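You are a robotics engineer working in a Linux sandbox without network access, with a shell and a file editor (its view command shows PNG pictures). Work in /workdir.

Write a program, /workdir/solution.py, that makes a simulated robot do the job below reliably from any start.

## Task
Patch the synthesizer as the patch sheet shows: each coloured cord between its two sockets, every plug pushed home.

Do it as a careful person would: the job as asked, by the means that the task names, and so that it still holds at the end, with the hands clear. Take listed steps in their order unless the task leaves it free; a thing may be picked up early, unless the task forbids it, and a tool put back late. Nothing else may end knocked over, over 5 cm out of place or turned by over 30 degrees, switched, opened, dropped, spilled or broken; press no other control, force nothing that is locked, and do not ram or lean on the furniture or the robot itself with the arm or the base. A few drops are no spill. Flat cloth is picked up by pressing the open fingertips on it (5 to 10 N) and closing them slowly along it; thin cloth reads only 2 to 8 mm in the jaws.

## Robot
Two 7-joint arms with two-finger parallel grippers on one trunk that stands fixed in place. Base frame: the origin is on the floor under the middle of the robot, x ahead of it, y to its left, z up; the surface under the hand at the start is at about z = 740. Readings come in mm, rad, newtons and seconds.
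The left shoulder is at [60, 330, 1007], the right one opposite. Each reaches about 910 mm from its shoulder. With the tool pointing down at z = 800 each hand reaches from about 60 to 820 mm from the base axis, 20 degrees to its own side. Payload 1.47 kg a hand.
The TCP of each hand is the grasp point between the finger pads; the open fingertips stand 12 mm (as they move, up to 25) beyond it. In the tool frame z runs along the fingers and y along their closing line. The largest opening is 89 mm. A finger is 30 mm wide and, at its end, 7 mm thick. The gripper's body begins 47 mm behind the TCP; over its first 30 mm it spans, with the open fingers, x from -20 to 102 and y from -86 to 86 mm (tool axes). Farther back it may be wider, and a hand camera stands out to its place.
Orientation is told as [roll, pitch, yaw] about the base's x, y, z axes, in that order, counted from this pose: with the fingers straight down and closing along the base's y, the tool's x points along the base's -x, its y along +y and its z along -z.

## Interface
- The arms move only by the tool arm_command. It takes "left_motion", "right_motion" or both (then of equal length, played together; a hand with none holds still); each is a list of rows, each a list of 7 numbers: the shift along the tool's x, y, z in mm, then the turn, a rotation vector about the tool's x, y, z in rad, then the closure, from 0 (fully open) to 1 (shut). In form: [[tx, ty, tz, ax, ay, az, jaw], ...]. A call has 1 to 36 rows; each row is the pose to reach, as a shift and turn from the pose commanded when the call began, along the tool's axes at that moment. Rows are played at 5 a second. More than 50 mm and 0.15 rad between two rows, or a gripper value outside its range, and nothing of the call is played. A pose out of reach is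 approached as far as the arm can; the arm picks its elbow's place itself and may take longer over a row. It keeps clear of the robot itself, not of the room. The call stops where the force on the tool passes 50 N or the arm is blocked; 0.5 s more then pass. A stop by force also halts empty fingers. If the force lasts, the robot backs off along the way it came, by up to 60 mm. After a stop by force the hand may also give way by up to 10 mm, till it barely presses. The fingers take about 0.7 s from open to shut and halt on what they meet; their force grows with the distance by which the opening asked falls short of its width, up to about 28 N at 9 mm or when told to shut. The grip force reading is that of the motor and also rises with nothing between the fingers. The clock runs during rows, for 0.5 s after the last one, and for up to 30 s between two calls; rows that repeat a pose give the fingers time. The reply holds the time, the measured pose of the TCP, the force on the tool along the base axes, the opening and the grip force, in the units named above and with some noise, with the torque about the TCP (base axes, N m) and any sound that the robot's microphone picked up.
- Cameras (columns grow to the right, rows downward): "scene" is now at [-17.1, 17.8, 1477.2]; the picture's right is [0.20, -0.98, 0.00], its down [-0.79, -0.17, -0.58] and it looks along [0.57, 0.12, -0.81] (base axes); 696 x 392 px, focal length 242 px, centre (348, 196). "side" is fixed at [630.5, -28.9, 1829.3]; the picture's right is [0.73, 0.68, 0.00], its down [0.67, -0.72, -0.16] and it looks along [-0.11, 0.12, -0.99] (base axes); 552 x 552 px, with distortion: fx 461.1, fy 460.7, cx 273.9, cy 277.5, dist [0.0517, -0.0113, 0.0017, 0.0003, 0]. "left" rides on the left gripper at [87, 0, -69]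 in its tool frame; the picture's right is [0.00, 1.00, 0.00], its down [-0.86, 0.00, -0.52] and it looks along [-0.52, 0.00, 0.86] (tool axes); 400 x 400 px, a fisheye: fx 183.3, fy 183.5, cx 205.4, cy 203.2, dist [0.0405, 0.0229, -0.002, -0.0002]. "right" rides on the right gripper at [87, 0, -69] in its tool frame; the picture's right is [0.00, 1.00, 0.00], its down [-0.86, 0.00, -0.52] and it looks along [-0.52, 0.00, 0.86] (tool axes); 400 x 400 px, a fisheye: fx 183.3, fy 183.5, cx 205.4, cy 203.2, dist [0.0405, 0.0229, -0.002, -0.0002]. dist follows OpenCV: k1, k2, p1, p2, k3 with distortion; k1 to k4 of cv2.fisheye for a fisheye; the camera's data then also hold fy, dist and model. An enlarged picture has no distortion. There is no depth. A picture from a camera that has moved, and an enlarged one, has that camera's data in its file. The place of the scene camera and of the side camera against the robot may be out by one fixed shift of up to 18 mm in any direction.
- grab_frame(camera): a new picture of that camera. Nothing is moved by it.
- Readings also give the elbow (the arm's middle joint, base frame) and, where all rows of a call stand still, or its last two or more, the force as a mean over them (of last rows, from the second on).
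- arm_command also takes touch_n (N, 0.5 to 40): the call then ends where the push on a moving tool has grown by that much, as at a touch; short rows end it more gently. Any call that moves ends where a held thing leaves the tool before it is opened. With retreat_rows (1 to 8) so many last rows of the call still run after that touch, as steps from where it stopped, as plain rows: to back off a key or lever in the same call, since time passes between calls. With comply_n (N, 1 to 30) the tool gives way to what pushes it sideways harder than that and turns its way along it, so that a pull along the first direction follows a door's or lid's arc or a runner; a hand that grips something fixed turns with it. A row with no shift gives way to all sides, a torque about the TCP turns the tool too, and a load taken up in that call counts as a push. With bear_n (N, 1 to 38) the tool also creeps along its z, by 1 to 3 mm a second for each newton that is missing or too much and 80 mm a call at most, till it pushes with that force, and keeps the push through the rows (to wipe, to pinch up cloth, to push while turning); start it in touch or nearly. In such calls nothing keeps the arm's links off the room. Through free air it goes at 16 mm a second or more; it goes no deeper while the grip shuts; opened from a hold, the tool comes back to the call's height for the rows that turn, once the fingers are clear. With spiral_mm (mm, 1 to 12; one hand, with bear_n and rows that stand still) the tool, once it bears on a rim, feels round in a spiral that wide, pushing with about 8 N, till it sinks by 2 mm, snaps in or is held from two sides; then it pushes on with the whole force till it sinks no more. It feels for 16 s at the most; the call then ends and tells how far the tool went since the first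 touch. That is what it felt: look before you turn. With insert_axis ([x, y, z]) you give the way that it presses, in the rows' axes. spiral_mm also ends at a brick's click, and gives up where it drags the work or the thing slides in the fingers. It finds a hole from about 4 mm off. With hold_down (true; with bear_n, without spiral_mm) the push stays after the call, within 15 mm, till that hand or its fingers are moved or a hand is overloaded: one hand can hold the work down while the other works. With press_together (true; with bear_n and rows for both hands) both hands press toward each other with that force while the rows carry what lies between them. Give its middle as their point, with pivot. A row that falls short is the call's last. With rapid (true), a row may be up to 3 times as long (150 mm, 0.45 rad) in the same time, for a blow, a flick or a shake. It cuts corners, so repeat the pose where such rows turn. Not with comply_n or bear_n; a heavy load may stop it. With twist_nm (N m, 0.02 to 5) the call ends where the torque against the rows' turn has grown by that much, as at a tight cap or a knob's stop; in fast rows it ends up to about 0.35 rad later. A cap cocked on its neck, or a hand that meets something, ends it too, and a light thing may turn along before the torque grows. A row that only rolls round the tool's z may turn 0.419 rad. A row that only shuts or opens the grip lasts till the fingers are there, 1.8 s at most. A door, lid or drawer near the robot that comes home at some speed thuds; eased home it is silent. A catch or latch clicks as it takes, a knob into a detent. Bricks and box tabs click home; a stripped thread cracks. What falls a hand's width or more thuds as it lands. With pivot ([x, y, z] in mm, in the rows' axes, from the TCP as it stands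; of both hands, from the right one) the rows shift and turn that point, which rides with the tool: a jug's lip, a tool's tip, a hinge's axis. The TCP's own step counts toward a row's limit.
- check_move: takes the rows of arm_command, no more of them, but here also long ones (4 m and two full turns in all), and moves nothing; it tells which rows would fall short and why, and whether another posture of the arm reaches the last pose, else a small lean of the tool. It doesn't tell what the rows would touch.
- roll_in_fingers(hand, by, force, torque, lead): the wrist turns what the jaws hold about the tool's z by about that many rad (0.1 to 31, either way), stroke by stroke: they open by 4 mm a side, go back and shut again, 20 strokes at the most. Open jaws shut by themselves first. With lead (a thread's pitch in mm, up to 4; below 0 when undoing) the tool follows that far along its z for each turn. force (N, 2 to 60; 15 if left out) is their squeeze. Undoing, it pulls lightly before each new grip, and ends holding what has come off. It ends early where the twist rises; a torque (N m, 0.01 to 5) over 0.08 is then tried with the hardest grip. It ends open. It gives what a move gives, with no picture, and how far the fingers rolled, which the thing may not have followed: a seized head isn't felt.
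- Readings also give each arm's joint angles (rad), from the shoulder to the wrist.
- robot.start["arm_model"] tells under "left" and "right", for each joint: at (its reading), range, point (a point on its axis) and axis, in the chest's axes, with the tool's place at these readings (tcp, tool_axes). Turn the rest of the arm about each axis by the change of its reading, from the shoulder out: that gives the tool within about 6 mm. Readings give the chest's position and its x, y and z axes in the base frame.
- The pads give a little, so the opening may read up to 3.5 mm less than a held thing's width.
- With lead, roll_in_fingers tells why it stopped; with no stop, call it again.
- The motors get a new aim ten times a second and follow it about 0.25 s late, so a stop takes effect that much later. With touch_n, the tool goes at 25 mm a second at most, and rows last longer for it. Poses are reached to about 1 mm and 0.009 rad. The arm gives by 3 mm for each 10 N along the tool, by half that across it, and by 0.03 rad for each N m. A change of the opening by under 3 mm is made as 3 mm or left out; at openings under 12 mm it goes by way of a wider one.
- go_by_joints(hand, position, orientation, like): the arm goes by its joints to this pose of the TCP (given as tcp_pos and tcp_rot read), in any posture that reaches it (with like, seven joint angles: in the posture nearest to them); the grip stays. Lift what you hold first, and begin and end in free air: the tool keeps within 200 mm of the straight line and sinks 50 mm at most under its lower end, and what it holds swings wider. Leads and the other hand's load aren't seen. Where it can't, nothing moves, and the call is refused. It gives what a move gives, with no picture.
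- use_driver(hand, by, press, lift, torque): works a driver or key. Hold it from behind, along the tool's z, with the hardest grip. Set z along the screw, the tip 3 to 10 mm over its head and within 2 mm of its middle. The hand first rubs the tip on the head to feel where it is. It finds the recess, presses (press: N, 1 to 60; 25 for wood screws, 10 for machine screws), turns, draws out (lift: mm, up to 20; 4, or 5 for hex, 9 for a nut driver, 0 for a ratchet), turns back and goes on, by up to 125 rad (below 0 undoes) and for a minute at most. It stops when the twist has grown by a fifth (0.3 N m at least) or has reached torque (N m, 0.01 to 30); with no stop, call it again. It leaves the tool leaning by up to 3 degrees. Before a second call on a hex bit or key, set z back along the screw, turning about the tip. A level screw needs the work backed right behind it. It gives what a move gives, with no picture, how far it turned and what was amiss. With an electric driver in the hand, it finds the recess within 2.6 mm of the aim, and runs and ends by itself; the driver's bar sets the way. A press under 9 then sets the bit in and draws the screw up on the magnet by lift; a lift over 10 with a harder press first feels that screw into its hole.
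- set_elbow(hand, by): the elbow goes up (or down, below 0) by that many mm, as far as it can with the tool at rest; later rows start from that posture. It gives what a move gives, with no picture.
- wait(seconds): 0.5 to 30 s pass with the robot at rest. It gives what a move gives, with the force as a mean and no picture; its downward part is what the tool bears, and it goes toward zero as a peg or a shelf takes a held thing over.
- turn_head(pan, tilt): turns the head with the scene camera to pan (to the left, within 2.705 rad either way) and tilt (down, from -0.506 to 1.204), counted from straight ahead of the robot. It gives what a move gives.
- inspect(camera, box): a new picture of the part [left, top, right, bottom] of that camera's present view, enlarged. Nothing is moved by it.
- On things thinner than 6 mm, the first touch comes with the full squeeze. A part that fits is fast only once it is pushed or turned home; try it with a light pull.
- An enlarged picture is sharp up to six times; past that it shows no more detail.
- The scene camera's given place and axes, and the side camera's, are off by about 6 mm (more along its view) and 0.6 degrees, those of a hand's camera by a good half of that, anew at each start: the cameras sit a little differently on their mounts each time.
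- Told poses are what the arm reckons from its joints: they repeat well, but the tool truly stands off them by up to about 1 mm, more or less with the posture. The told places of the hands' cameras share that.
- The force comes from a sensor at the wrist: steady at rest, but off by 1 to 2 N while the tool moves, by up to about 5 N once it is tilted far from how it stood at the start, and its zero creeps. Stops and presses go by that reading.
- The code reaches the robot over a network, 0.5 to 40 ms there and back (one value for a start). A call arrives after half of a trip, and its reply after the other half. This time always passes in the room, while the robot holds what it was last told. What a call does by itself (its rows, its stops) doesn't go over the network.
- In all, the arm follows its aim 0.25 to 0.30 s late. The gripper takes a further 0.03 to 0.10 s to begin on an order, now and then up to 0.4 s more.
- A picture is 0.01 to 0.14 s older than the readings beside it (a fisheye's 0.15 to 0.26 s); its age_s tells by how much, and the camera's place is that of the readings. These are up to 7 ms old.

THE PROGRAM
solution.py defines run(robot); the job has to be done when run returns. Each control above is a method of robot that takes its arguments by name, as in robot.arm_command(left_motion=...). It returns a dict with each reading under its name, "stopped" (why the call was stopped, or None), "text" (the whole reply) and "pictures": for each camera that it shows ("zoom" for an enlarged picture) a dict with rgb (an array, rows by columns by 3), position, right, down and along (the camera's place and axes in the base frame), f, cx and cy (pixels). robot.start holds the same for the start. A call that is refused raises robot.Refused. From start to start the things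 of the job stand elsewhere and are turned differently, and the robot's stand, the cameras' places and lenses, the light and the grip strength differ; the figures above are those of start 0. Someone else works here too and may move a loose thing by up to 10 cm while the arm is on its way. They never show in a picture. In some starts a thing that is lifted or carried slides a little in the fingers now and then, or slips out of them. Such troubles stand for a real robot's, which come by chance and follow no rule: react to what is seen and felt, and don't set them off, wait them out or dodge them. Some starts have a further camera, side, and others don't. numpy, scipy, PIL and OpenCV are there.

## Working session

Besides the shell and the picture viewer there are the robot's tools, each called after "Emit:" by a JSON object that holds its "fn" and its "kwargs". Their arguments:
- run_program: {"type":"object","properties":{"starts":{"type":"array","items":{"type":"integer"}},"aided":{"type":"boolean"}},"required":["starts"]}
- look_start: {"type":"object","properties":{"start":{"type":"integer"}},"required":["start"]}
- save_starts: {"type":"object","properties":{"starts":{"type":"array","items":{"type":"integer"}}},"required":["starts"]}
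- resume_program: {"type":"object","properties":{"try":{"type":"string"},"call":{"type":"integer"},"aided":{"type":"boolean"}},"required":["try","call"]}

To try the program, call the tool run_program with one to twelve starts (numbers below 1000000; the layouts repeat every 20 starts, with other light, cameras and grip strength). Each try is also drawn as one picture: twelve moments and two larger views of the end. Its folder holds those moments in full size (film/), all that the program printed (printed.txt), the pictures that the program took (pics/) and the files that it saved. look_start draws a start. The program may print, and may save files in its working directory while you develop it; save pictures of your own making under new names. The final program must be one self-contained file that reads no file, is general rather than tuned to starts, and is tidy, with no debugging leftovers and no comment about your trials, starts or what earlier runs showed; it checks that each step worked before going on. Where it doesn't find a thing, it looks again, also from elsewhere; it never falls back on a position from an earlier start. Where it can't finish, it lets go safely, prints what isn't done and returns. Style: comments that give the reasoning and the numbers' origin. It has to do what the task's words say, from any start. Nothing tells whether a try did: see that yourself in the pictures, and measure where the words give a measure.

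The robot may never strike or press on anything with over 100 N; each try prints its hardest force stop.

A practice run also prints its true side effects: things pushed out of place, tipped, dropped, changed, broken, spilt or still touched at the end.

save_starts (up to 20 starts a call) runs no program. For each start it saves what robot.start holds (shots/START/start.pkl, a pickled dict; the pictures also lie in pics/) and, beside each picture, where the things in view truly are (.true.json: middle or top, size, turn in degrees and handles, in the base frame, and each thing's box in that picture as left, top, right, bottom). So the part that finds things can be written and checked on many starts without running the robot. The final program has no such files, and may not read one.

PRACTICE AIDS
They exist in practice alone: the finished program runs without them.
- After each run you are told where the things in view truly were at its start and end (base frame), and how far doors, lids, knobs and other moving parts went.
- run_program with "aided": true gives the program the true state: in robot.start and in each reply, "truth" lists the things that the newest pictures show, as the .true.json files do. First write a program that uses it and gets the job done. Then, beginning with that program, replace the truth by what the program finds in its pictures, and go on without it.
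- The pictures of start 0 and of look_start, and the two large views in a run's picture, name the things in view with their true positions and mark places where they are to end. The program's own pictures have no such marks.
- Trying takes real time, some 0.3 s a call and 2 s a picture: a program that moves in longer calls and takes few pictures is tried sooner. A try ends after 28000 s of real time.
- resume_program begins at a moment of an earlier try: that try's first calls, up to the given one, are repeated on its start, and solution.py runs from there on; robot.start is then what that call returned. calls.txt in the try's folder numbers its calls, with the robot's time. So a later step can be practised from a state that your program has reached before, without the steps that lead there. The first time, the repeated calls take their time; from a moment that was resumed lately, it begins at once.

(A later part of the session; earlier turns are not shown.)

```bash
cd /workdir && wc -l src/*.py && cat src/00_head.py src/50_arm.py src/55_body.py
```

```text
  132 src/00_head.py
   69 src/10_view.py
  138 src/20_panel.py
  151 src/30_plugs.py
   82 src/40_sheet.py
   82 src/50_arm.py
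  126 src/55_body.py
   45 src/58_room.py
  288 src/60_plan.py
  594 src/70_task.py
 1707 total
"""Patch the synthesizer as its patch sheet shows.

A plug lies flat but has to go in upright, between other plugs, so it is handed over: one hand (the picker) pinches
the pin and turns the plug tip down; the other (the setter) takes the body from behind, closing at right angles to
the picker, which centres the plug both ways, and pushes it into the socket until it snaps.
Lengths are in mm and angles in rad, in the base frame unless said otherwise.
"""
import collections
import copy
import re  # DBG
import functools
import itertools
from types import SimpleNamespace as Plan

import cv2
import numpy as np
from scipy import ndimage, optimize, spatial
from scipy.spatial.transform import Rotation

TABLE_Z = 740.0                   # the table top, from the task's description
PANEL_Z = 790.0                   # the synthesizer's case is 50 mm high; the hand cameras refine this
ROW_PITCH, COL_PITCH = 37.0, 46.0  # 3 x 6 sockets, measured with the hand cameras; row 0 is at the back, column 0 left
SOCKETS = [(row, col) for row in range(3) for col in range(6)]
RING_R = 8.3                      # a socket shows as a dark hole in a grey ring
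CASE = (-62.0, 110.0, 152.0)      # the case's front, back and half width, from the middle of the sockets

# A plug along its axis, counted from its middle toward the tip: strain relief, body, pin.
TAIL, BODY_BACK, BODY_FRONT, TIP = -35.0, -25.0, 5.0, 35.0
BODY_R, PIN_R = 7.0, 3.2

UP = np.array([0.0, 0.0, 1.0])
HANDS = ("left", "right")
OTHER = {"left": "right", "right": "left"}
SIDE = {"left": 1.0, "right": -1.0}


class Trouble(Exception):
    """A step did not work; the message says what was seen or felt."""


# ---------------------------------------------------------------------------------------------------- geometry

def unit(v):
    v = np.asarray(v, float)
    return v / np.linalg.norm(v, axis=-1, keepdims=True)


def heading(angle):
    return np.stack([np.cos(angle), np.sin(angle), np.zeros_like(angle, float)], -1)


def azimuth(v):
    return np.arctan2(v[..., 1], v[..., 0])


def span(v):
    """The level length of vectors."""
    return np.hypot(v[..., 0], v[..., 1])


def wrap(angle):
    return (angle + np.pi) % (2 * np.pi) - np.pi


def turn(vector):
    """The matrix of a rotation vector."""
    return Rotation.from_rotvec(np.array(vector, float)).as_matrix()


def rotvec(matrix):
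    return Rotation.from_matrix(np.array(matrix)).as_rotvec()


def flip(matrix):
    return np.swapaxes(matrix, -1, -2)


def axes(z, x):
    """Axes as columns, with z as given and x as near to the given one as it can be."""
    z, x = np.broadcast_arrays(unit(z), x)
    x = unit(x - z * np.sum(x * z, -1, keepdims=True))
    return np.stack([x, np.cross(z, x), z], -1)


def choices(*values):
    """Every combination of the values, as one array for each."""
    return [grid.ravel() for grid in np.meshgrid(*values, indexing="ij")]


class Pose:
    """A place and three axes (as columns), or a whole array of them. a @ b is b, given in a's axes, in the base's."""

    def __init__(self, place, frame):
        shape = np.broadcast_shapes(np.shape(place)[:-1], np.shape(frame)[:-2])
        self.place = np.broadcast_to(np.asarray(place, float), (*shape, 3))
        self.axes = np.broadcast_to(frame, (*shape, 3, 3))
        self.x, self.y, self.z = np.moveaxis(self.axes, -1, 0)

    def __getitem__(self, index):
        return Pose(self.place[index], self.axes[index])

    def __matmul__(self, other):
        return Pose(self.point(other.place), self.axes @ other.axes)

    def __add__(self, shift):
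        return Pose(self.place + shift, self.axes)

    def point(self, local):
        return self.place + (self.axes @ np.asarray(local, float)[..., None])[..., 0]

    def shifted(self, local):
        return Pose(self.point(local), self.axes)

    def inverse(self):
        return Pose(-(flip(self.axes) @ self.place[..., None])[..., 0], flip(self.axes))

    def toward(self, end, share):
        """The pose that lies that share of the way to end."""
        return Pose(self.place + share * (end.place - self.place),
                    self.axes @ turn(share * rotvec(flip(self.axes) @ end.axes)))

    def stride(self, end, step, twist):
        """How many steps of so many mm and rad it takes to end."""
        return max(np.linalg.norm(end.place - self.place, axis=-1).max() / step,
                   np.linalg.norm(rotvec(flip(self.axes) @ end.axes), axis=-1).max() / twist)


def distance_to_segment(points, start, end):
    share = np.clip((points - start) @ (end - start) / np.sum((end - start) ** 2), 0, 1)
    return np.linalg.norm(points - start - share[..., None] * (end - start), axis=-1)


# ---------------------------------------------------------------------------------------------------- kinematics

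# The hand as balls (x, y, z, radius in tool axes), fitted to its outline with the fingers half open.
HAND_BALLS = np.array([(0, 0, -18, 30), (0, 48, -42, 20), (0, -48, -42, 20), (0, 18, -78, 38), (0, -18, -78, 38),
                       (0, 0, -122, 48), (-42, 0, -98, 24), (93, 0, -80, 21), (60, 0, -104, 10), (0, 0, -170, 46),
                       (0, 0, -220, 46), (0, 0, -262, 50)], float)
BALL_R = np.concatenate([HAND_BALLS[:, 3], np.full(9, 55.0)])  # and nine more for the forearm and the upper arm
# The robot lets its two hands come close, but stops well short of an arm, whose elbow it places itself.
WIDE_R = BALL_R + 35 * (BALL_R >= 50)


class Arm:
    """One arm's kinematics, from the robot's own model. All methods also take whole arrays of postures."""

    def __init__(self, model, chest):
        self.at = np.array(model["at"])
        self.low, self.high = np.array(model["range"]).T
        self.points = np.array(model["point"]) + chest
        self.axis = unit(model["axis"])
        self.skew = np.array([np.cross(np.eye(3), a) for a in self.axis])
        self.tool = Pose(np.array(model["tcp"]) + chest, turn(rotvec(np.array(model["tool_axes"]).T)))
        self.shoulder = self.points[0]

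    def forward(self, q):
        """The tool's pose, and each joint's point and axis."""
        change = (q - self.at)[..., None, None]
        turns = np.eye(3) + np.sin(change) * self.skew + (1 - np.cos(change)) * (self.skew @ self.skew)
        rotation, shift = np.eye(3), np.zeros(3)
        points, directions = np.empty((2, *q.shape, 3))
        for i in range(7):
            points[..., i, :], directions[..., i, :] = rotation @ self.points[i] + shift, rotation @ self.axis[i]
            rotation = rotation @ turns[..., i, :, :]
            shift = points[..., i, :] - rotation @ self.points[i]
        return Pose(shift, rotation) @ self.tool, points, directions

    def solve(self, pose, q, steps, tidy):
        """Joint angles for the poses by least steps from q, and how far they miss (1 is a radian or 300 mm).
        With tidy, the spare freedom is spent on keeping the elbow up and the joints off their limits."""
        for left in range(steps, -1, -1):
            now, points, directions = self.forward(q)
            error = np.concatenate([(pose.place - now.place) / 300, rotvec(pose.axes @ flip(now.axes))], -1)
            miss = np.linalg.norm(error, axis=-1)
            if not left:
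                return q, miss
            moves = np.concatenate([np.cross(directions, now.place[..., None, :] - points) / 300, directions], -1)
            wish = 4 * (np.maximum(0, self.low + 0.6 - q) - np.maximum(0, q - self.high + 0.6)) - q * np.eye(7)[2]
            wish = wish[..., None] * (tidy if left > steps / 2 else 0)
            damping = (1e-4 + 0.02 * miss ** 2)[..., None, None] * np.eye(6)
            change = (wish + moves @ np.linalg.solve(flip(moves) @ moves + damping,
                                                     error[..., None] - flip(moves) @ wish))[..., 0]
            q = np.clip(q + change / np.maximum(1, 2 * np.abs(change).max(-1, keepdims=True)), self.low, self.high)

    def strain(self, q):
        """A cost that grows near the joints' limits, a straight wrist, and a stretched elbow (straight at 0.4)."""
        room = np.minimum(q - self.low, self.high - q)
        return (30 * np.sum(np.maximum(0, 0.5 - room) ** 2, -1) + 20 * np.maximum(0, 0.45 - np.abs(q[..., 5])) ** 2
                + 20 * np.maximum(0, 0.95 - q[..., 3]) ** 2 + 0.5 * q[..., 2] ** 2)

    def posture(self, poses):
        """For each of the poses the easiest posture with the elbow up, and how far it misses."""
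        roll, spin = choices((0, 1.4, -1.4), (-1.8, 1.8))
        swing = azimuth(poses.place - self.shoulder)[..., None] * self.axis[0, 2]
        seeds = np.stack(np.broadcast_arrays(swing, 0.2, 0.0, 1.6, roll, 1.2, spin), -1).reshape(-1, 7)
        q, miss = self.solve(Pose(np.repeat(poses.place.reshape(-1, 3), 6, 0),
                                  np.repeat(poses.axes.reshape(-1, 3, 3), 6, 0)), seeds, 20, 0.3)
        best = (self.strain(q) + 1e3 * miss).reshape(-1, 6).argmin(1) + np.arange(0, len(q), 6)
        return q[best].reshape(*swing.shape[:-1], 7), miss[best].reshape(swing.shape[:-1])

    def balls(self, q):
        """The middles of the balls that stand for the hand and the arm; BALL_R has their radii."""
        tool, points, _ = self.forward(q)
        return np.concatenate([tool.place[..., None, :] + HAND_BALLS[:, :3] @ flip(tool.axes),
                               np.linspace(points[..., 3, :], points[..., 4, :], 6, axis=-2),
                               np.linspace(points[..., 1, :], points[..., 2, :], 3, axis=-2)], -2)


def gap(balls, others):
    """The least distance between two arms."""
    squares = np.sum(balls ** 2, -1)[..., None] + np.sum(others ** 2, -1)[..., None, :] - 2 * balls @ flip(others)
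    return (np.sqrt(np.abs(squares)) - np.maximum(WIDE_R[:, None] + BALL_R, BALL_R[:, None] + WIDE_R)).min((-1, -2))


# ---------------------------------------------------------------------------------------------------- the robot

TOOL_AT_ZERO = np.diag([-1.0, 1.0, -1.0])  # the tool's axes at roll = pitch = yaw = 0
FULL_OPENING = 89.0
LENS = Pose([87, 0, -69], axes([-0.516, 0, 0.857], np.array([0, 1, 0])))  # a hand's camera, from the description


def log(body, *words):  # DBG
    print("%6.1f" % body.reading["t"], *[np.round(w, 2) if isinstance(w, (float, np.ndarray)) else w[:17] if isinstance(w, str) and w.startswith("stopped") else w for w in words], file=open("log.txt", "a"), flush=True)  # DBG
class Body:
    """The robot's controls in terms of poses."""

    def __init__(self, robot):
        self.robot, self.reading = robot, robot.start
        chest = np.array(robot.start["chest position"])
        self.arms = {hand: Arm(robot.start["arm_model"][hand], chest) for hand in HANDS}
        self.opening = {hand: FULL_OPENING for hand in HANDS}
        self.lenses = {name: robot.start["pictures"][name] for name in ("scene", *HANDS)}
        self.fix = {name: np.zeros(6) for name in self.lenses}

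    def pose(self, hand):
        return Pose(self.reading[hand + "_tcp_pos"],
                    Rotation.from_euler("xyz", self.reading[hand + "_tcp_rot"]).as_matrix() @ TOOL_AT_ZERO)

    def joints(self, hand):
        return np.array(self.reading[hand + "_joint angles"])

    def width(self, hand):
        return self.reading[hand + "_gripper_width"]

    def force(self, hand):
        return np.array(self.reading[hand + "_contact_force"])

    def rest(self, seconds=0.5):
        self.reading = self.robot.wait(seconds=seconds)

    def play(self, hand, poses, **options):
        """One call with a row for each pose. Rows count from the pose last commanded, which is the measured one
        only in free air; giving poses as offsets from the measured one keeps whatever push there is."""
        closure = 1 - self.opening[hand] / FULL_OPENING
        offsets = [self.pose(hand).inverse() @ pose for pose in poses]
        rows = [[*offset.place.tolist(), *rotvec(offset.axes).tolist(), closure] for offset in offsets]
        try:
            self.reading = self.robot.arm_command(**{hand + "_motion": rows}, **options)
        except self.robot.Refused as refusal:
            raise Trouble(f"the {hand} hand's move was refused ({refusal})") from refusal
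        if "heard" in self.reading["text"] or np.linalg.norm(self.force(hand)) > 8 and not options: log(self, "   note", hand, self.force(hand), re.findall("heard.*", self.reading["text"]))  # DBG
        return self.reading["stopped"]

    def glide(self, hand, *poses, step=40.0, twist=0.12, opening=None, settle=0, **options):
        """Go through the poses in straight lines, easing in and out. Returns why it was stopped, if it was."""
        if opening is not None:
            self.opening[hand] = float(opening)
        path = [self.pose(hand), *poses]
        ends = np.cumsum([0] + [max(a.stride(b, step, twist), 1e-6) for a, b in zip(path, path[1:])])
        count = int(np.ceil(ends[-1] + (1 if ends[-1] > 2 else 0)))
        pace = np.ones(count)
        pace[[0, -1]] = 0.5
        rows = []
        for at in ends[-1] * np.cumsum(pace) / pace.sum():
            leg = min(int(np.searchsorted(ends, at)), len(poses)) - 1
            rows.append(path[leg].toward(path[leg + 1], (at - ends[leg]) / (ends[leg + 1] - ends[leg])))
        rows += rows[-1:] * settle
        # The rows of one call turn by less than half a turn, so that their rotation vectors never wrap.
        for part in np.array_split(np.arange(len(rows)), -(-len(rows) // min(36, int(2.9 / twist)))):
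            stopped = self.play(hand, [rows[i] for i in part], **options)
            if stopped or self.pose(hand).stride(rows[part[-1]], 12, 0.08) > 1:
                self.log_stop(hand, stopped, rows[part[-1]], options)  # DBG
                return stopped or "it fell short"
        return None
    def log_stop(self, hand, stopped, goal, options):  # DBG
        if not stopped or options.get("touch_n", 0) != 3: log(self, "stop", hand, options.get("touch_n"), self.pose(hand).place, self.pose(hand).place - goal.place, self.force(hand), " " + str(stopped)[11:80], *([] if stopped else [self.joints(hand)]))  # DBG

    def move(self, hand, *poses, **options):
        """A glide that has to arrive."""
        stopped = self.glide(hand, *poses, **options)
        if stopped:
            raise Trouble(f"the {hand} hand did not get where it was sent ({stopped[:70]})")

    def grip(self, hand, opening):
        self.opening[hand] = float(opening)
        self.play(hand, [self.pose(hand)])
        return self.width(hand)

    def swing(self, hand, q):
        """Go by the joints to a posture."""
        tool = self.arms[hand].forward(q)[0]
        angles = Rotation.from_matrix(tool.axes @ TOOL_AT_ZERO).as_euler("xyz")
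        try:
            self.reading = self.robot.go_by_joints(hand=hand, position=tool.place.tolist(),
                                                   orientation=angles.tolist(), like=q.tolist())
        except self.robot.Refused as refusal:
            raise Trouble(f"the {hand} arm found no way ({refusal})") from refusal
        if self.reading["stopped"]:
            raise Trouble(f"the {hand} arm was stopped ({self.reading['stopped']})")

    def turn_head(self, pan, tilt):
        self.reading = self.robot.turn_head(pan=pan, tilt=tilt)
        self.lenses["scene"] = self.robot.grab_frame(camera="scene")["pictures"]["scene"]

    def camera(self, name):
        """A camera's pose before calibration. A hand's is reckoned from the tool's pose, so that what it sees is
        placed exactly relative to the tool; the place that the pictures tell strays by 0.7 mm from that."""
        if name == "scene":
            lens = self.lenses[name]
            return Pose(lens["position"], np.column_stack([lens["right"], lens["down"], lens["along"]]))
        return self.pose(name) @ LENS

    def look(self, name, points, margin):
        """An enlarged picture that holds the points with margin mm around them."""
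        lens, camera = self.lenses[name], self.camera(name)
        local = camera.inverse().point(np.atleast_2d(points))
        if name == "scene":
            flat, depth = local[:, :2] / local[:, 2:], local[:, 2:]
        else:  # a fisheye: the distance from the picture's centre goes with the angle
            aside = np.linalg.norm(local[:, :2], axis=1, keepdims=True) + 1e-6
            angle = np.arctan2(aside, local[:, 2:])
            flat = local[:, :2] / aside * angle * (1 + lens["dist"][0] * angle ** 2 + lens["dist"][1] * angle ** 4)
            depth = np.linalg.norm(local, axis=1, keepdims=True)
        pixels, room = [lens["cx"], lens["cy"]] + lens["f"] * flat, lens["f"] * margin / depth
        size = np.array(lens["rgb"].shape[1::-1])
        box = [*np.clip((pixels - room).min(0), 0, size - 20), *np.clip((pixels + room).max(0), 20, size)]
        picture = self.robot.inspect(camera=name, box=[float(b) for b in box])["pictures"]["zoom"]
        return View(picture, camera.place, camera.axes).fixed(self.fix[name])
```

```bash
cd /workdir && cat src/70_task.py
```

```text
# ---------------------------------------------------------------------------------------------------- the job

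class Patcher:
    """Looks, plans and plugs, one plug at a time, each time from what is seen anew."""

    def __init__(self, robot):
        self.body = Body(robot)
        self.room = self.planner = self.face = None
        self.patch = {}
        self.failures = collections.Counter()  # colour: its failed steps since one of its plugs last went home
        self.misses = []  # the places where a pinch has failed
        self.holds = {}   # socket: the plan by which its plug was put in
        self.load = None  # the hand that holds a plug, its colour and its pose in the tool's axes

    def log(self, *words):  # DBG
        log(self.body, *words)  # DBG
    def truth(self, colour, near):  # DBG
        things = [t for t in self.body.reading.get("truth") or [] if t["name"] == colour + " patch plug"]  # DBG
        t = min(things, key=lambda t: np.linalg.norm(t["centre"] - near), default=None)  # DBG
        return t and ("TRUE-est", np.round(t["centre"] - near, 1).tolist(), t["yaw"], t["tilt"])  # DBG

    # ------------------------------------------------------------------------------------------------ looking

    def park(self, hand):
        body, goal = self.body, parking(self.body.arms[hand], hand)
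        if np.abs(body.joints(hand) - goal).max() > 0.3:
            body.swing(hand, goal)

    def survey(self):
        """Find the synthesizer, calibrate the cameras on its sockets, and read the sheet."""
        body = self.body
        for hand in HANDS:
            self.park(hand)
        for pan, (x, y, half) in itertools.product((0.0, 0.4, -0.4), ((620, -40, 220), (560, 0, 380))):
            body.turn_head(pan, 0.9)
            middle = np.array([x, y + 600 * pan, PANEL_Z])
            view = body.look("scene", corners(middle, half, 1.3 * half), 0)
            panel = find_panel(view, middle, half, 1.3 * half)
            if panel:
                break
        else:
            raise Trouble("the synthesizer was not found")
        view = body.look("scene", corners(panel.middle, 120, 170), 10)
        panel = find_panel(view, panel.middle, 110, 160) or panel
        self.face = print_map(view, face_grid(panel, 0, 2.0))
        sights = [("scene", view, rings_in(view, panel))]
        for hand in HANDS:
            sights += self.calibration_sights(hand, panel)
        panel, body.fix = fit_panel(sights, panel, {"scene": (12, 0.01), "left": (4, 0.006), "right": (4, 0.006)})
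        self.log("panel", panel.middle, panel.yaw, [len(s[2]) for s in sights], {k: v.round(3).tolist() for k, v in body.fix.items()})  # DBG
        table = find_table(body.look("scene", corners(np.array([700, 0, TABLE_Z]), 550, 1000), 0), panel)
        for behind, aside, half in ((260, 0, 330), (260, 0, 480), (260, 300, 330), (260, -300, 330), (450, 0, 400)):
            near = (panel.middle + behind * heading(0.0) + aside * heading(np.pi / 2)) * [1, 1, 0] + TABLE_Z * UP
            found = read_sheet(body.look("scene", [*corners(near, 60, half), near + [200, 0, 300]], 0), near)
            if found:
                break
        else:
            raise Trouble("the patch sheet could not be read")
        sheet, self.patch = found
        self.log("sheet", sheet.foot, sheet.yaw, behind, aside, half, self.patch)  # DBG
        self.room = Room(panel, sheet, table)
        self.planner = Planner(body.arms, self.room)

    def calibration_sights(self, hand, panel):
        """Two views of the sockets, with the hand turned by 2 rad between them: that tells its camera's offsets from
        the panel's. The hand leans outward for the reach and keeps its fingertips 120 mm over the panel."""
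        body, arm = self.body, self.body.arms[hand]
        target = panel.socket(2, 2.5 - SIDE[hand])
        out = azimuth(target - arm.shoulder)
        lean = np.interp(span(target - arm.shoulder), (500, 800), (0.15, 0.55))
        frames = turn(-lean * heading(out + np.pi / 2)) @ axes(-UP, heading(out + np.array([1.0, -1.0, 0.0])))
        poses = Pose(target, frames).shifted(-160 * UP)
        body.swing(hand, arm.posture(poses[0])[0])
        sights = []
        for i in range(3):
            body.glide(hand, poses[i], twist=0.3, settle=2)
            view = body.look(hand, panel.sockets(), 40)
            seen, match = track_panel(view, panel, self.face, 120, 0.3)
            rings = rings_in(view, seen) if match > 0.12 else {}
            if len(rings) >= 6:
                sights.append((hand, view, rings))
            if len(sights) == 2:
                break
        self.park(hand)
        return sights

    def locate_panel(self, name, view, reach):
        """Check that the synthesizer stands where it stood, and follow it if not."""
        room = self.room
        seen, match = track_panel(view, room.panel, self.face, reach, 0.4)
        moved = np.abs(seen.sockets() - room.panel.sockets()).max()
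        self.log("track", name, match, moved)  # DBG
        if match > 0.12:
            rings = rings_in(view, seen)
            if len(rings) >= 5:
                room.panel = fit_panel([(name, view, rings)], seen, {})[0]
            elif moved > 9:  # the tracking itself is good to 6 mm at the outer sockets
                room.panel = seen

    def scan(self, colours, tiles, camera="scene"):
        """The plugs of these colours that a camera sees on some tiles of the table."""
        room, found = self.room, []
        litter = {colour: [np.empty((0, 2))] for colour in colours}
        for x, y, half_x, half_y in tiles:
            grid = level_grid(np.array([x, y, TABLE_Z + BODY_R]), half_x, half_y)
            view = self.body.look(camera, corners(grid.mean((0, 1)), half_x, half_y), 30)
            coarse = grid[::4, ::4]
            clear = (inside(room.table, coarse) > 5) & ~room.panel.hides(view, coarse, 5) & ~room.sheet.hides(view, coarse, 15)
            allowed = np.kron(clear, np.ones((4, 4), bool))[:grid.shape[0], :grid.shape[1]]
            for colour in colours:
                found += plugs_in(view, colour, grid, allowed)
                litter[colour].append(coarse[clear & (view.sample(colour_map(view, colour), coarse) > 0.5)][:, :2])
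        room.litter.update({colour: np.vstack(spots) for colour, spots in litter.items()})
        plugs = []
        for plug in sorted(found, key=lambda p: -p.score):
            same = [other for other in plugs if other.colour == plug.colour]
            if len(same) < 2 and all(np.linalg.norm(other.at(-10) - plug.at(-10)) > 12 for other in same):
                plugs.append(plug)
        self.log("scan", " ".join("%s(%.0f,%.0f,%.0f|%.2f)" % (p.colour[0], *p.middle[:2], np.degrees(azimuth(p.axis)), p.score) for p in plugs))  # DBG
        return plugs

    def search(self, colours):
        """Look for plugs with the hands' cameras, which also see behind the case and under the parked arms."""
        body = self.body
        for hand, (ahead, aside) in itertools.product(HANDS, ((-200, 130), (-120, 450), (160, 420), (200, 130))):
            spot = self.room.panel.middle + [ahead, SIDE[hand] * aside, 0]
            inward = heading(azimuth(body.arms[hand].shoulder - spot))
            pose = self.planner.raised(hand, Pose(spot + 60 * inward, axes(-UP, inward)), 1020.0)
            self.park(OTHER[hand])
            body.swing(hand, body.arms[hand].posture(pose)[0])
            body.rest()
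            plan = self.choose(self.scan(colours, [(*spot[:2], 170, 190)], hand))
            if plan:
                self.park(OTHER[plan.picker])
                return plan
        return None

    def review(self):
        """Look at the synthesizer: follow it if it has moved, and strike off any plug that has left its socket."""
        room = self.room
        view = self.body.look("scene", corners(room.panel.middle, 170, 250), 0)
        self.locate_panel("scene", view, 120)
        for socket, colour in list(room.plugged.items()):
            if vacant(view, colour, room.panel.socket(*socket)):
                print(f"A {colour} plug has left its socket.")
                self.log("LEFT", colour, socket)  # DBG
                del room.plugged[socket]
        self.log("standing", " ".join("%s%d%d:%.2f/%.1f/%.2f%s" % (c[0], *s, *standing(view, c, room.panel.socket(*s)), "R" * (ring_centre(view, room.panel.socket(*s)) is not None)) for s, c in room.plugged.items()))  # DBG

    # ------------------------------------------------------------------------------------------------ choosing

    def open_sockets(self, colour):
        return [socket for socket in self.patch[colour] if socket not in self.room.plugged]

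    def fast_socket(self, colour):
        """The socket in which the cord already sits with one end, if any."""
        return next((socket for socket in self.patch[colour] if socket in self.room.plugged), None)

    def awkwardness(self, plug):
        """Cords on or beside a pin may get pinched with it, and what has failed may fail again."""
        beside = plug.at([12, 25, 38])[:, None] + np.multiply.outer([-14, 0, 14], np.cross(plug.axis, UP))
        return (np.mean(worse(self.room.free(beside, plug.colour), 12, -8)) + 4 * self.failures[plug.colour]
                + 8 * sum(span(plug.middle - miss) < 20 for miss in self.misses)
                + worse(self.room.panel.outside(plug.at(PINCH)), 80, -40) + 10 * max(0, 0.75 - plug.score))

    def plan_for(self, plug, former=None):
        """The best way to bring this plug to a socket, or else nearer to that; None if there is none. A picker that
        is already there by a former plan stays as it is, unless that is much worse."""
        room, planner = self.room, self.planner
        fast, sockets = self.fast_socket(plug.colour), self.open_sockets(plug.colour)
        planner.whim = 3.0 * min(self.failures[plug.colour], 3)
        picks = [pick for hand in HANDS if planner.reach(hand, plug.at(PINCH)) < 800
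                 for pick in planner.picks(hand, plug, bool(fast))]
        for pick in picks:
            pick.cost += 8 * bool(former and (pick.picker, pick.facing) != (former.picker, former.facing))
        options = []
        for socket, pick in itertools.product(sockets, picks):
            if fast:
                way, cost = azimuth(room.panel.socket(*fast) - room.panel.socket(*socket)), 0
            else:
                way, cost = planner.landing(socket, next(s for s in sockets if s != socket), plug.colour)
            reach = planner.reach(OTHER[pick.picker], room.panel.socket(*socket))
            if reach < 800:
                options.append((pick.cost + cost + worse(reach, 660, 850), cost, pick, socket, way))
        plans = []
        for _, cost, pick, socket, way in sorted(options, key=lambda option: option[0]):
            plan = planner.transfer(pick, plug, socket, room.anchor(fast) if fast else None, way)
            if plan:
                plan.cost += cost
                plans.append(plan)
                if plan.cost < 8 + planner.whim:
                    return plan
        if min((plan.cost for plan in plans), default=NO_WAY) > 15 + planner.whim:
            way = planner.landing(fast, sockets[0], plug.colour)[0] if fast else None
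            for pick in picks:
                path, cost = planner.laying(pick.picker, pick.lift[-1], pick.lifted, pinched(pick.grasp, plug, 0.0),
                                            plug.colour, fast, way)
                if cost < NO_WAY:
                    plans.append(Plan(**{**vars(pick), "cost": pick.cost + cost + 15 + planner.whim}, plug=plug,
                                      socket=None, roll=0.0, lay=path))
        return min(plans, key=lambda plan: plan.cost, default=None)

    def choose(self, plugs):
        """The plan for the plug that had best come next, or None. Those come first that lie in front of the case,
        where plugs are laid down, those for its back rows, and those whose fellow has room to lie."""
        room, planner = self.room, self.planner

        def rank(plug):
            offset, sockets = plug.middle - room.panel.middle, self.patch[plug.colour]
            in_front = offset @ room.panel.back < CASE[0] and abs(offset @ room.panel.left) < CASE[2] + 70
            landing = min(planner.landing(*pair, plug.colour)[1] for pair in itertools.permutations(sockets))
            return self.awkwardness(plug) - 3 * in_front + max(row for row, _ in sockets) + landing

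        planner.whim, plans = 0.0, []
        for plug in sorted(plugs, key=rank):
            plan = self.plan_for(plug)
            if plan:
                plan.cost += self.awkwardness(plug)
                plans.append(plan)
            if len(plans) == 3 or (plan and plan.cost < 12):
                break
        return min(plans, key=lambda plan: plan.cost, default=None)

    # ------------------------------------------------------------------------------------------------ handling

    def examine(self, plan):
        """The plan's plug as the picker's camera sees it from two sides."""
        body, hand, plug = self.body, plan.picker, plan.plug
        if body.pose(hand).stride(plan.grasp, 150, 0.6) > 1:
            body.swing(hand, plan.above)
        views = []
        for pose in viewpoints(plan.grasp, plan.facing):
            body.move(hand, pose, opening=PIN_OPENING, settle=2)
            views.append(body.look(hand, plug.at([TAIL - 20, TIP]), 35))
        grid = level_grid(plug.at(-10), 40, 40)
        near = [seen for view in views for seen in plugs_in(view, plug.colour, grid, True)]
        if not near:
            raise Trouble(f"the {plug.colour} plug is no longer where it lay")
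        plug = min(near, key=lambda seen: np.linalg.norm(seen.at(-10) - plug.at(-10)) - 20 * cord_side(views[0], seen))
        across = unit(np.cross(UP, plug.axis))
        plug = fit_plug(views, plug, [2 * plug.axis, 2 * across, 5 * UP], [0.06 * across, 0.2 * UP])
        self.log("examine", plug.middle, plug.axis, plug.score, "moved", plug.middle - plan.plug.middle, self.truth(plug.colour, plug.middle))  # DBG
        if plug.score < 0.55:
            raise Trouble(f"the {plug.colour} plug is not seen clearly")
        return plug

    def close_in(self, plan):
        """Bring the picker over the plug, and plan anew from what it sees there."""
        for _ in range(3):
            self.log("PLAN", plan.plug.colour, plan.socket, plan.picker, "c%.1f f%d" % (plan.cost, plan.facing))  # DBG
            former, plan = plan, self.plan_for(self.examine(plan), plan)
            if not plan:
                raise Trouble(f"the {former.plug.colour} plug lies where no hand can take it")
            if plan.picker != former.picker:
                self.let_go(former.picker)
            elif plan.grasp.stride(former.grasp, 25, 0.6) < 1:
                self.log("plan", plan.socket, "c%.1f" % plan.cost, plan.grasp.z, *((plan.meeting.place, np.degrees(azimuth(plan.meeting.z)), plan.roll, plan.lean, np.degrees(wrap(plan.yaw)), plan.height, 'tw', np.degrees(plan.twist)) if plan.socket else ()))  # DBG
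< truncated lines 258-303 >
..., *approach(pose, plan.lean)[2:], step=12, settle=1)
        width = body.grip(setter, 0)
        self.log("grip", width, body.force(setter), body.force(picker))  # DBG
        if not 2 * BODY_R - 1.5 < width < 2 * BODY_R + 1:
            raise Trouble(f"the fingers closed to {width:.1f} mm, which is not the {colour} plug's body")
        held = body.pose(setter).inverse() @ pose
        self.load = setter, colour, Pose(held.place * [1, 0, 1], axes(held.z * [1, 0, 1], held.x * [1, 0, 1]))
        body.grip(picker, BODY_OPENING)
        body.move(picker, *withdrawal(body.pose(picker)))
        self.park(picker)

    def depth(self):
        """How far the held plug's tip is under the panel's face."""
        hand, _, held = self.load
        return PANEL_Z - (self.body.pose(hand) @ held).point(TIP * UP)[2]

    def nudge(self, down, zero):
        """A short step along the socket that also gives way to the side force, which counts from zero. An arm that
        pushes bends outward with half that force, and the wedged pin then needs 30 N instead of 10. The arm gives by
        about 0.7 mm for each newton; half of that keeps the correction from swinging."""
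        body, hand = self.body, self.load[0]
        aside = 0.35 * (body.force(hand) - zero) * [1, 1, 0]
        body.glide(hand, body.pose(hand) + (aside - down * UP), step=5, settle=2)
        self.log("  nudge", down, self.depth(), body.force(hand) - zero)  # DBG

    def press(self, zero, most):
        """Press the held plug down with up to most N till it snaps home; False if it sticks. On the rim 8 N let its
        round tip slide in from 3 mm off."""
        body, hand = self.body, self.load[0]
        stalls, home = 0, False
        while not home and stalls < 3.5 and self.depth() < 38:
            before, push = self.depth(), (body.force(hand) - zero)[2]
            lack = (8 if before < 8 else most) - push
            self.nudge(np.clip(0.6 * lack, 0, 4), zero)
            home = "snap" in body.reading["text"]
            stalls = stalls + (1 if lack < 4 else 0.3) if self.depth() < before + 0.4 else 0
        for _ in range(4):
            push = (body.force(hand) - zero)[2]
            if push > 5:
                self.nudge(-min(0.5 * push, 7), zero)
        return home

    def shove(self, zero):
        """Press a plug that sticks half way by the back of its body, with the jaws shut round the strain relief:
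        that gives it 38 N, where the grip on the body slides at 25. If it still sticks, take its body again."""
        body, (hand, colour, held) = self.body, self.load
        stuck = body.pose(hand) + self.depth() * UP
        body.grip(hand, PIN_OPENING)
        body.move(hand, stuck + 12 * UP, step=10, settle=1)
        body.grip(hand, 10)
        body.glide(hand, stuck + -12 * UP, step=3, touch_n=3)
        width = body.grip(hand, 0)
        reach = FINGER_LENGTH - PAD_ON_TOOL + PAD_ON_PLUG - BODY_BACK
        self.load = hand, colour, held.shifted(reach * UP)
        self.log("shove", width, self.depth(), body.force(hand))  # DBG
        if self.press(zero, 38):
            return True
        depth = self.depth()
        body.grip(hand, PIN_OPENING)
        body.look(hand, self.room.panel.middle * UP + stuck.place * [1, 1, 0], 50)  # DBG
        body.glide(hand, stuck + -depth * UP, step=5, settle=1, touch_n=10)
        body.grip(hand, 0)
        self.load = hand, colour, held
        self.holding(BODY_R)
        return False

    def draw(self, depth, zero):
        """Draw the held plug back to that depth."""
        for _ in range(20):
            if self.depth() <= depth:
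                return
            self.nudge(-4, zero)
        raise Trouble(f"the {self.load[1]} plug does not come out")

    def over(self, place, height, yaw):
        """The tool's pose that holds the plug's tip so high over a place."""
        return upright(place, height, yaw) @ self.load[2].inverse()

    def sight(self, plan, aside):
        """Come down to the plan's socket, by way of a place beside it, and tell where the camera sees it."""
        body, room, (hand, colour, _) = self.body, self.room, self.load
        self.holding(BODY_R)
        self.locate_panel(hand, body.look(hand, room.panel.socket(*plan.socket), 90), 120)
        place = room.panel.socket(*plan.socket)
        body.move(hand, self.over(place + aside, -self.depth(), plan.yaw), self.over(place + aside, 14, plan.yaw),
                  self.over(place, 14, plan.yaw), step=15, settle=2)
        view = body.look(hand, [place, place + 50 * UP], 16)
        ring = ring_centre(view, place, 7)
        self.log("ring", ring if ring is None else (view.on_plane(ring, place) - place) @ body.pose(hand).axes)  # DBG
        return place if ring is None else view.on_plane(ring, place)

    def seat(self, place, yaw):
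        """Feel the held plug into the socket at place and push it home. If that fails it is drawn out again."""
        body, hand = self.body, self.load[0]
        clear = 7
        # The jaws centre the plug along y, so most of the error that is left lies along x.
        for x, y in ((0, 0), (-3.5, 0), (3.5, 0), (0, 3), (0, -3), (-7, 0), (7, 0)):
            aim = place + x * heading(yaw) + y * heading(yaw + np.pi / 2)
            body.move(hand, self.over(aim, clear, yaw), step=6, settle=2)
            if not x and not y: self.log("aligned", body.force(hand), self.truth(self.load[1], (body.pose(hand) @ self.load[2]).place))  # DBG
            zero = body.force(hand)
            stopped = body.glide(hand, self.over(aim, -10, yaw), step=2, touch_n=3)
            self.log("feel", x, y, stopped, self.depth(), body.force(hand))  # DBG
            if self.press(zero, 22) or (self.depth() > 12 and self.shove(zero)):
                self.log("in", self.depth(), body.force(hand), self.truth(self.load[1], place + 5 * UP))  # DBG
                return True
            stuck = self.depth()
            # A tip that stops short of 12 mm may in truth stand on the panel, the plug having slid in the jaws.
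            clear = 3 - (stuck if stuck <= 12 else 0)
            self.draw(-clear, zero)
            if stuck > 12:
                break
        return False

    def insert(self, plan):
        """Carry the plug to its socket and push it home. What keeps a plug out is a cord that lies against its pin:
        the plug is lifted clear of that, and comes down again from one side after the other."""
        body, room, (hand, colour, held) = self.body, self.room, self.load
        place = room.panel.socket(*plan.socket)
        vias = [via @ held.inverse() for via in plan.vias]
        if not self.fast_socket(colour):
            body.move(hand, vias[0], step=30)
        if body.glide(hand, *vias, self.over(place, plan.height, plan.yaw), step=15, touch_n=7):
            body.look("scene", body.pose(hand).place, 150)  # DBG
            body.move(hand, self.over(place, 60, plan.yaw), step=15, touch_n=7)
        body.rest()
        self.log("hover", body.width(hand), body.force(hand), body.joints(hand))  # DBG
        for x, y in ((0, 0), (0, 0), (14, 0), (-14, 0), (0, 14), (0, -14)):
            place = self.sight(plan, x * heading(plan.yaw) + y * heading(plan.yaw + np.pi / 2))
            if self.seat(place, plan.yaw):
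                room.plugged[plan.socket], self.holds[plan.socket] = colour, plan
                self.let_go(hand)
                return
            self.log("AGAIN")  # DBG
            body.glide(hand, self.over(place, plan.top, plan.yaw), step=10, touch_n=4)
            body.rest()
        body.glide(hand, *vias[::-1], step=15, touch_n=7)
        raise Trouble(f"the {colour} plug did not go home")

    def unplug(self, socket):
        """Take a cord out again whose free plug cannot be got at, and lay it out on the table."""
        body, room, plan = self.body, self.room, self.holds[socket]
        hand, colour, held = OTHER[plan.picker], room.plugged[socket], grip_pose(plan.lean).inverse()

        def over(height):
            return upright(room.panel.socket(*socket), height, plan.yaw) @ held.inverse()

        body.swing(hand, body.arms[hand].posture(self.planner.raised(hand, over(90), 960.0))[0])
        body.move(hand, over(60), opening=40, settle=2)
        self.locate_panel(hand, body.look(hand, room.panel.socket(*socket), 90), 120)
        body.move(hand, over(25), step=15)
        body.grip(hand, BODY_OPENING)
        body.move(hand, over(BODY_FRONT - TIP), step=5, settle=2, touch_n=10)
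        zero = body.force(hand)
        width = body.grip(hand, 0)
        self.log("regrip", width, body.force(hand))  # DBG
        if width < 2 * BODY_R - 1.5:
            raise Trouble(f"the fingers missed the standing {colour} plug")
        self.load = hand, colour, held
        del room.plugged[socket]
        self.draw(-3, zero)
        self.rise(hand, over(60), self.planner.raised(hand, over(60), DANGLE_Z))
        self.put_down()

    def lay(self, *path):
        """Lay the held plug down at the end of the path. A cord that is fast may come taut before that."""
        body, (hand, colour, _) = self.body, self.load
        if self.fast_socket(colour):
            stopped = body.glide(hand, *path[:-1], step=10, touch_n=8)
        else:
            stopped = body.glide(hand, *path[:-1], step=30)
        if not stopped:
            body.glide(hand, path[-1], step=5, touch_n=4)
        self.let_go(hand)

    def put_down(self):
        """Lay the held plug where it can be picked up again."""
        body, (hand, colour, held) = self.body, self.load
        fast = self.fast_socket(colour)
        way = self.planner.landing(fast, self.open_sockets(colour)[0], colour)[0] if fast else None
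        self.lay(*self.planner.laying(hand, body.pose(hand), body.joints(hand), held, colour, fast, way)[0])

    def rise(self, hand, *path):
        """Take a hand along a path out of the cords. A loop can catch on the ledge behind a finger; 5 N may then pull
        a plug out and 20 N lift the synthesizer. So the hand stops at 4 N, gives slack, steps aside and goes on."""
        body, start = self.body, self.body.pose(hand)
        zero = body.force(hand)
        for attempt in range(14):
            stopped = body.glide(hand, *path, step=10, touch_n=4 + attempt // 2)
            if not stopped or "fell short" in stopped:
                return
            pose, pull = body.pose(hand), body.force(hand) - zero
            self.log("SNAG", attempt, pose.place, pull, pull @ pose.axes)  # DBG
            body.look("scene", pose.place - 30 * UP, 130)  # DBG
            body.look(hand, pose.point([0, 0, -10]), 100)  # DBG
            # A plug's own cord leaves the hand on the side away from the camera, so that side is left first.
            way = heading(azimuth(pose.x) + np.pi * (attempt % 2) + 0.8 * (attempt // 2))
            slack = pose + min(25.0, max(0.0, pose.place[2] - min(start.place[2], 870))) * -UP
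            body.glide(hand, slack, step=10)
            body.glide(hand, slack + (45 + 5 * attempt) * way, step=10, touch_n=4)
            path = body.pose(hand) + (path[-1].place - body.pose(hand).place) * UP, path[-1]
        raise Trouble(f"the {hand} hand is caught in a cord")

    def let_go(self, hand):
        """Open, go straight off whatever the hand is at, then up and away."""
        body = self.body
        if self.load and self.load[0] == hand:
            self.load = None
        if body.opening[hand] < PIN_OPENING:
            body.grip(hand, BODY_OPENING)
        if np.abs(body.joints(hand) - parking(body.arms[hand], hand)).max() > 0.3:
            clear = body.pose(hand).shifted(-60 * UP)
            self.rise(hand, clear, self.planner.raised(hand, clear, max(990.0, clear.place[2])))
            self.park(hand)

    def recover(self):
        """After a trouble: the empty hands go away, and a plug that is still held is laid on the table."""
        body = self.body
        if self.load and body.width(self.load[0]) < 3:
            self.load = None
        for _ in range(3):
            try:
                for hand in sorted(HANDS, key=lambda hand: body.pose(hand).z[2]):
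                    if not self.load or hand != self.load[0]:
                        self.let_go(hand)
                if self.load:
                    self.put_down()
                return
            except Trouble as trouble:
                print("While clearing the hands:", trouble)

    def step(self, colours):
        """Bring one plug to its socket, or nearer to that. A cord that is begun is finished first."""
        room = self.room
        begun = next((colour for colour in colours if self.fast_socket(colour)), None)
        if begun:
            x, y, _ = room.panel.socket(*self.fast_socket(begun))
            plan = self.failures[begun] < 3 and self.choose(self.scan([begun], [(x - 90, y, 200, 280)]))
            if not plan:
                self.failures[begun] += 1
                self.log("UNPLUG", begun)  # DBG
                self.unplug(self.fast_socket(begun))
                return
        else:
            x, y, _ = room.panel.middle
            tiles = [(x + dx, y + dy, 170, 250) for dx in (-170, 130) for dy in (-460, 0, 460) if dx < 0 or dy]
            plan = self.choose(self.scan(colours, tiles)) or self.search(colours)
            if not plan:
                self.failures.update(3 * colours)
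                raise Trouble("no plug was seen within reach")
        colour = plan.plug.colour
        self.failures[colour] += 1
        self.misses.append(plan.plug.middle)
        plan = self.close_in(plan)
        self.pick(plan)
        if plan.socket:
            self.hand_over(plan)
            self.insert(plan)
            self.failures[colour] = 0
        else:
            self.lay(*plan.lift, *plan.lay)
        self.misses.pop()

    def work(self):
        if not self.room:  # DBG
            self.survey()
        for _ in range(MOST_STEPS):
            self.keep()  # DBG
            self.review()
            colours = [colour for colour in self.patch if self.open_sockets(colour) and self.failures[colour] < 7]
            if not colours:
                break
            try:
                self.step(colours)
            except Trouble as trouble:
                print("Trying again:", trouble)
                self.log("TROUBLE", str(trouble))  # DBG
                self.body.look("scene", self.room.panel.middle + -100 * heading(0.0), 400)  # DBG
                self.recover()
        self.body.look("scene", corners(self.room.panel.middle, 150, 200), 20)  # DBG
        print("open:", {c: self.open_sockets(c) for c in self.patch if self.open_sockets(c)})  # DBG


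MOST_STEPS = 30
PIN_OPENING, BODY_OPENING = 20.0, 26.0


def run(robot):
    try:
        Patcher(robot).work()
    except Trouble as trouble:
        print("Not done:", trouble)
```

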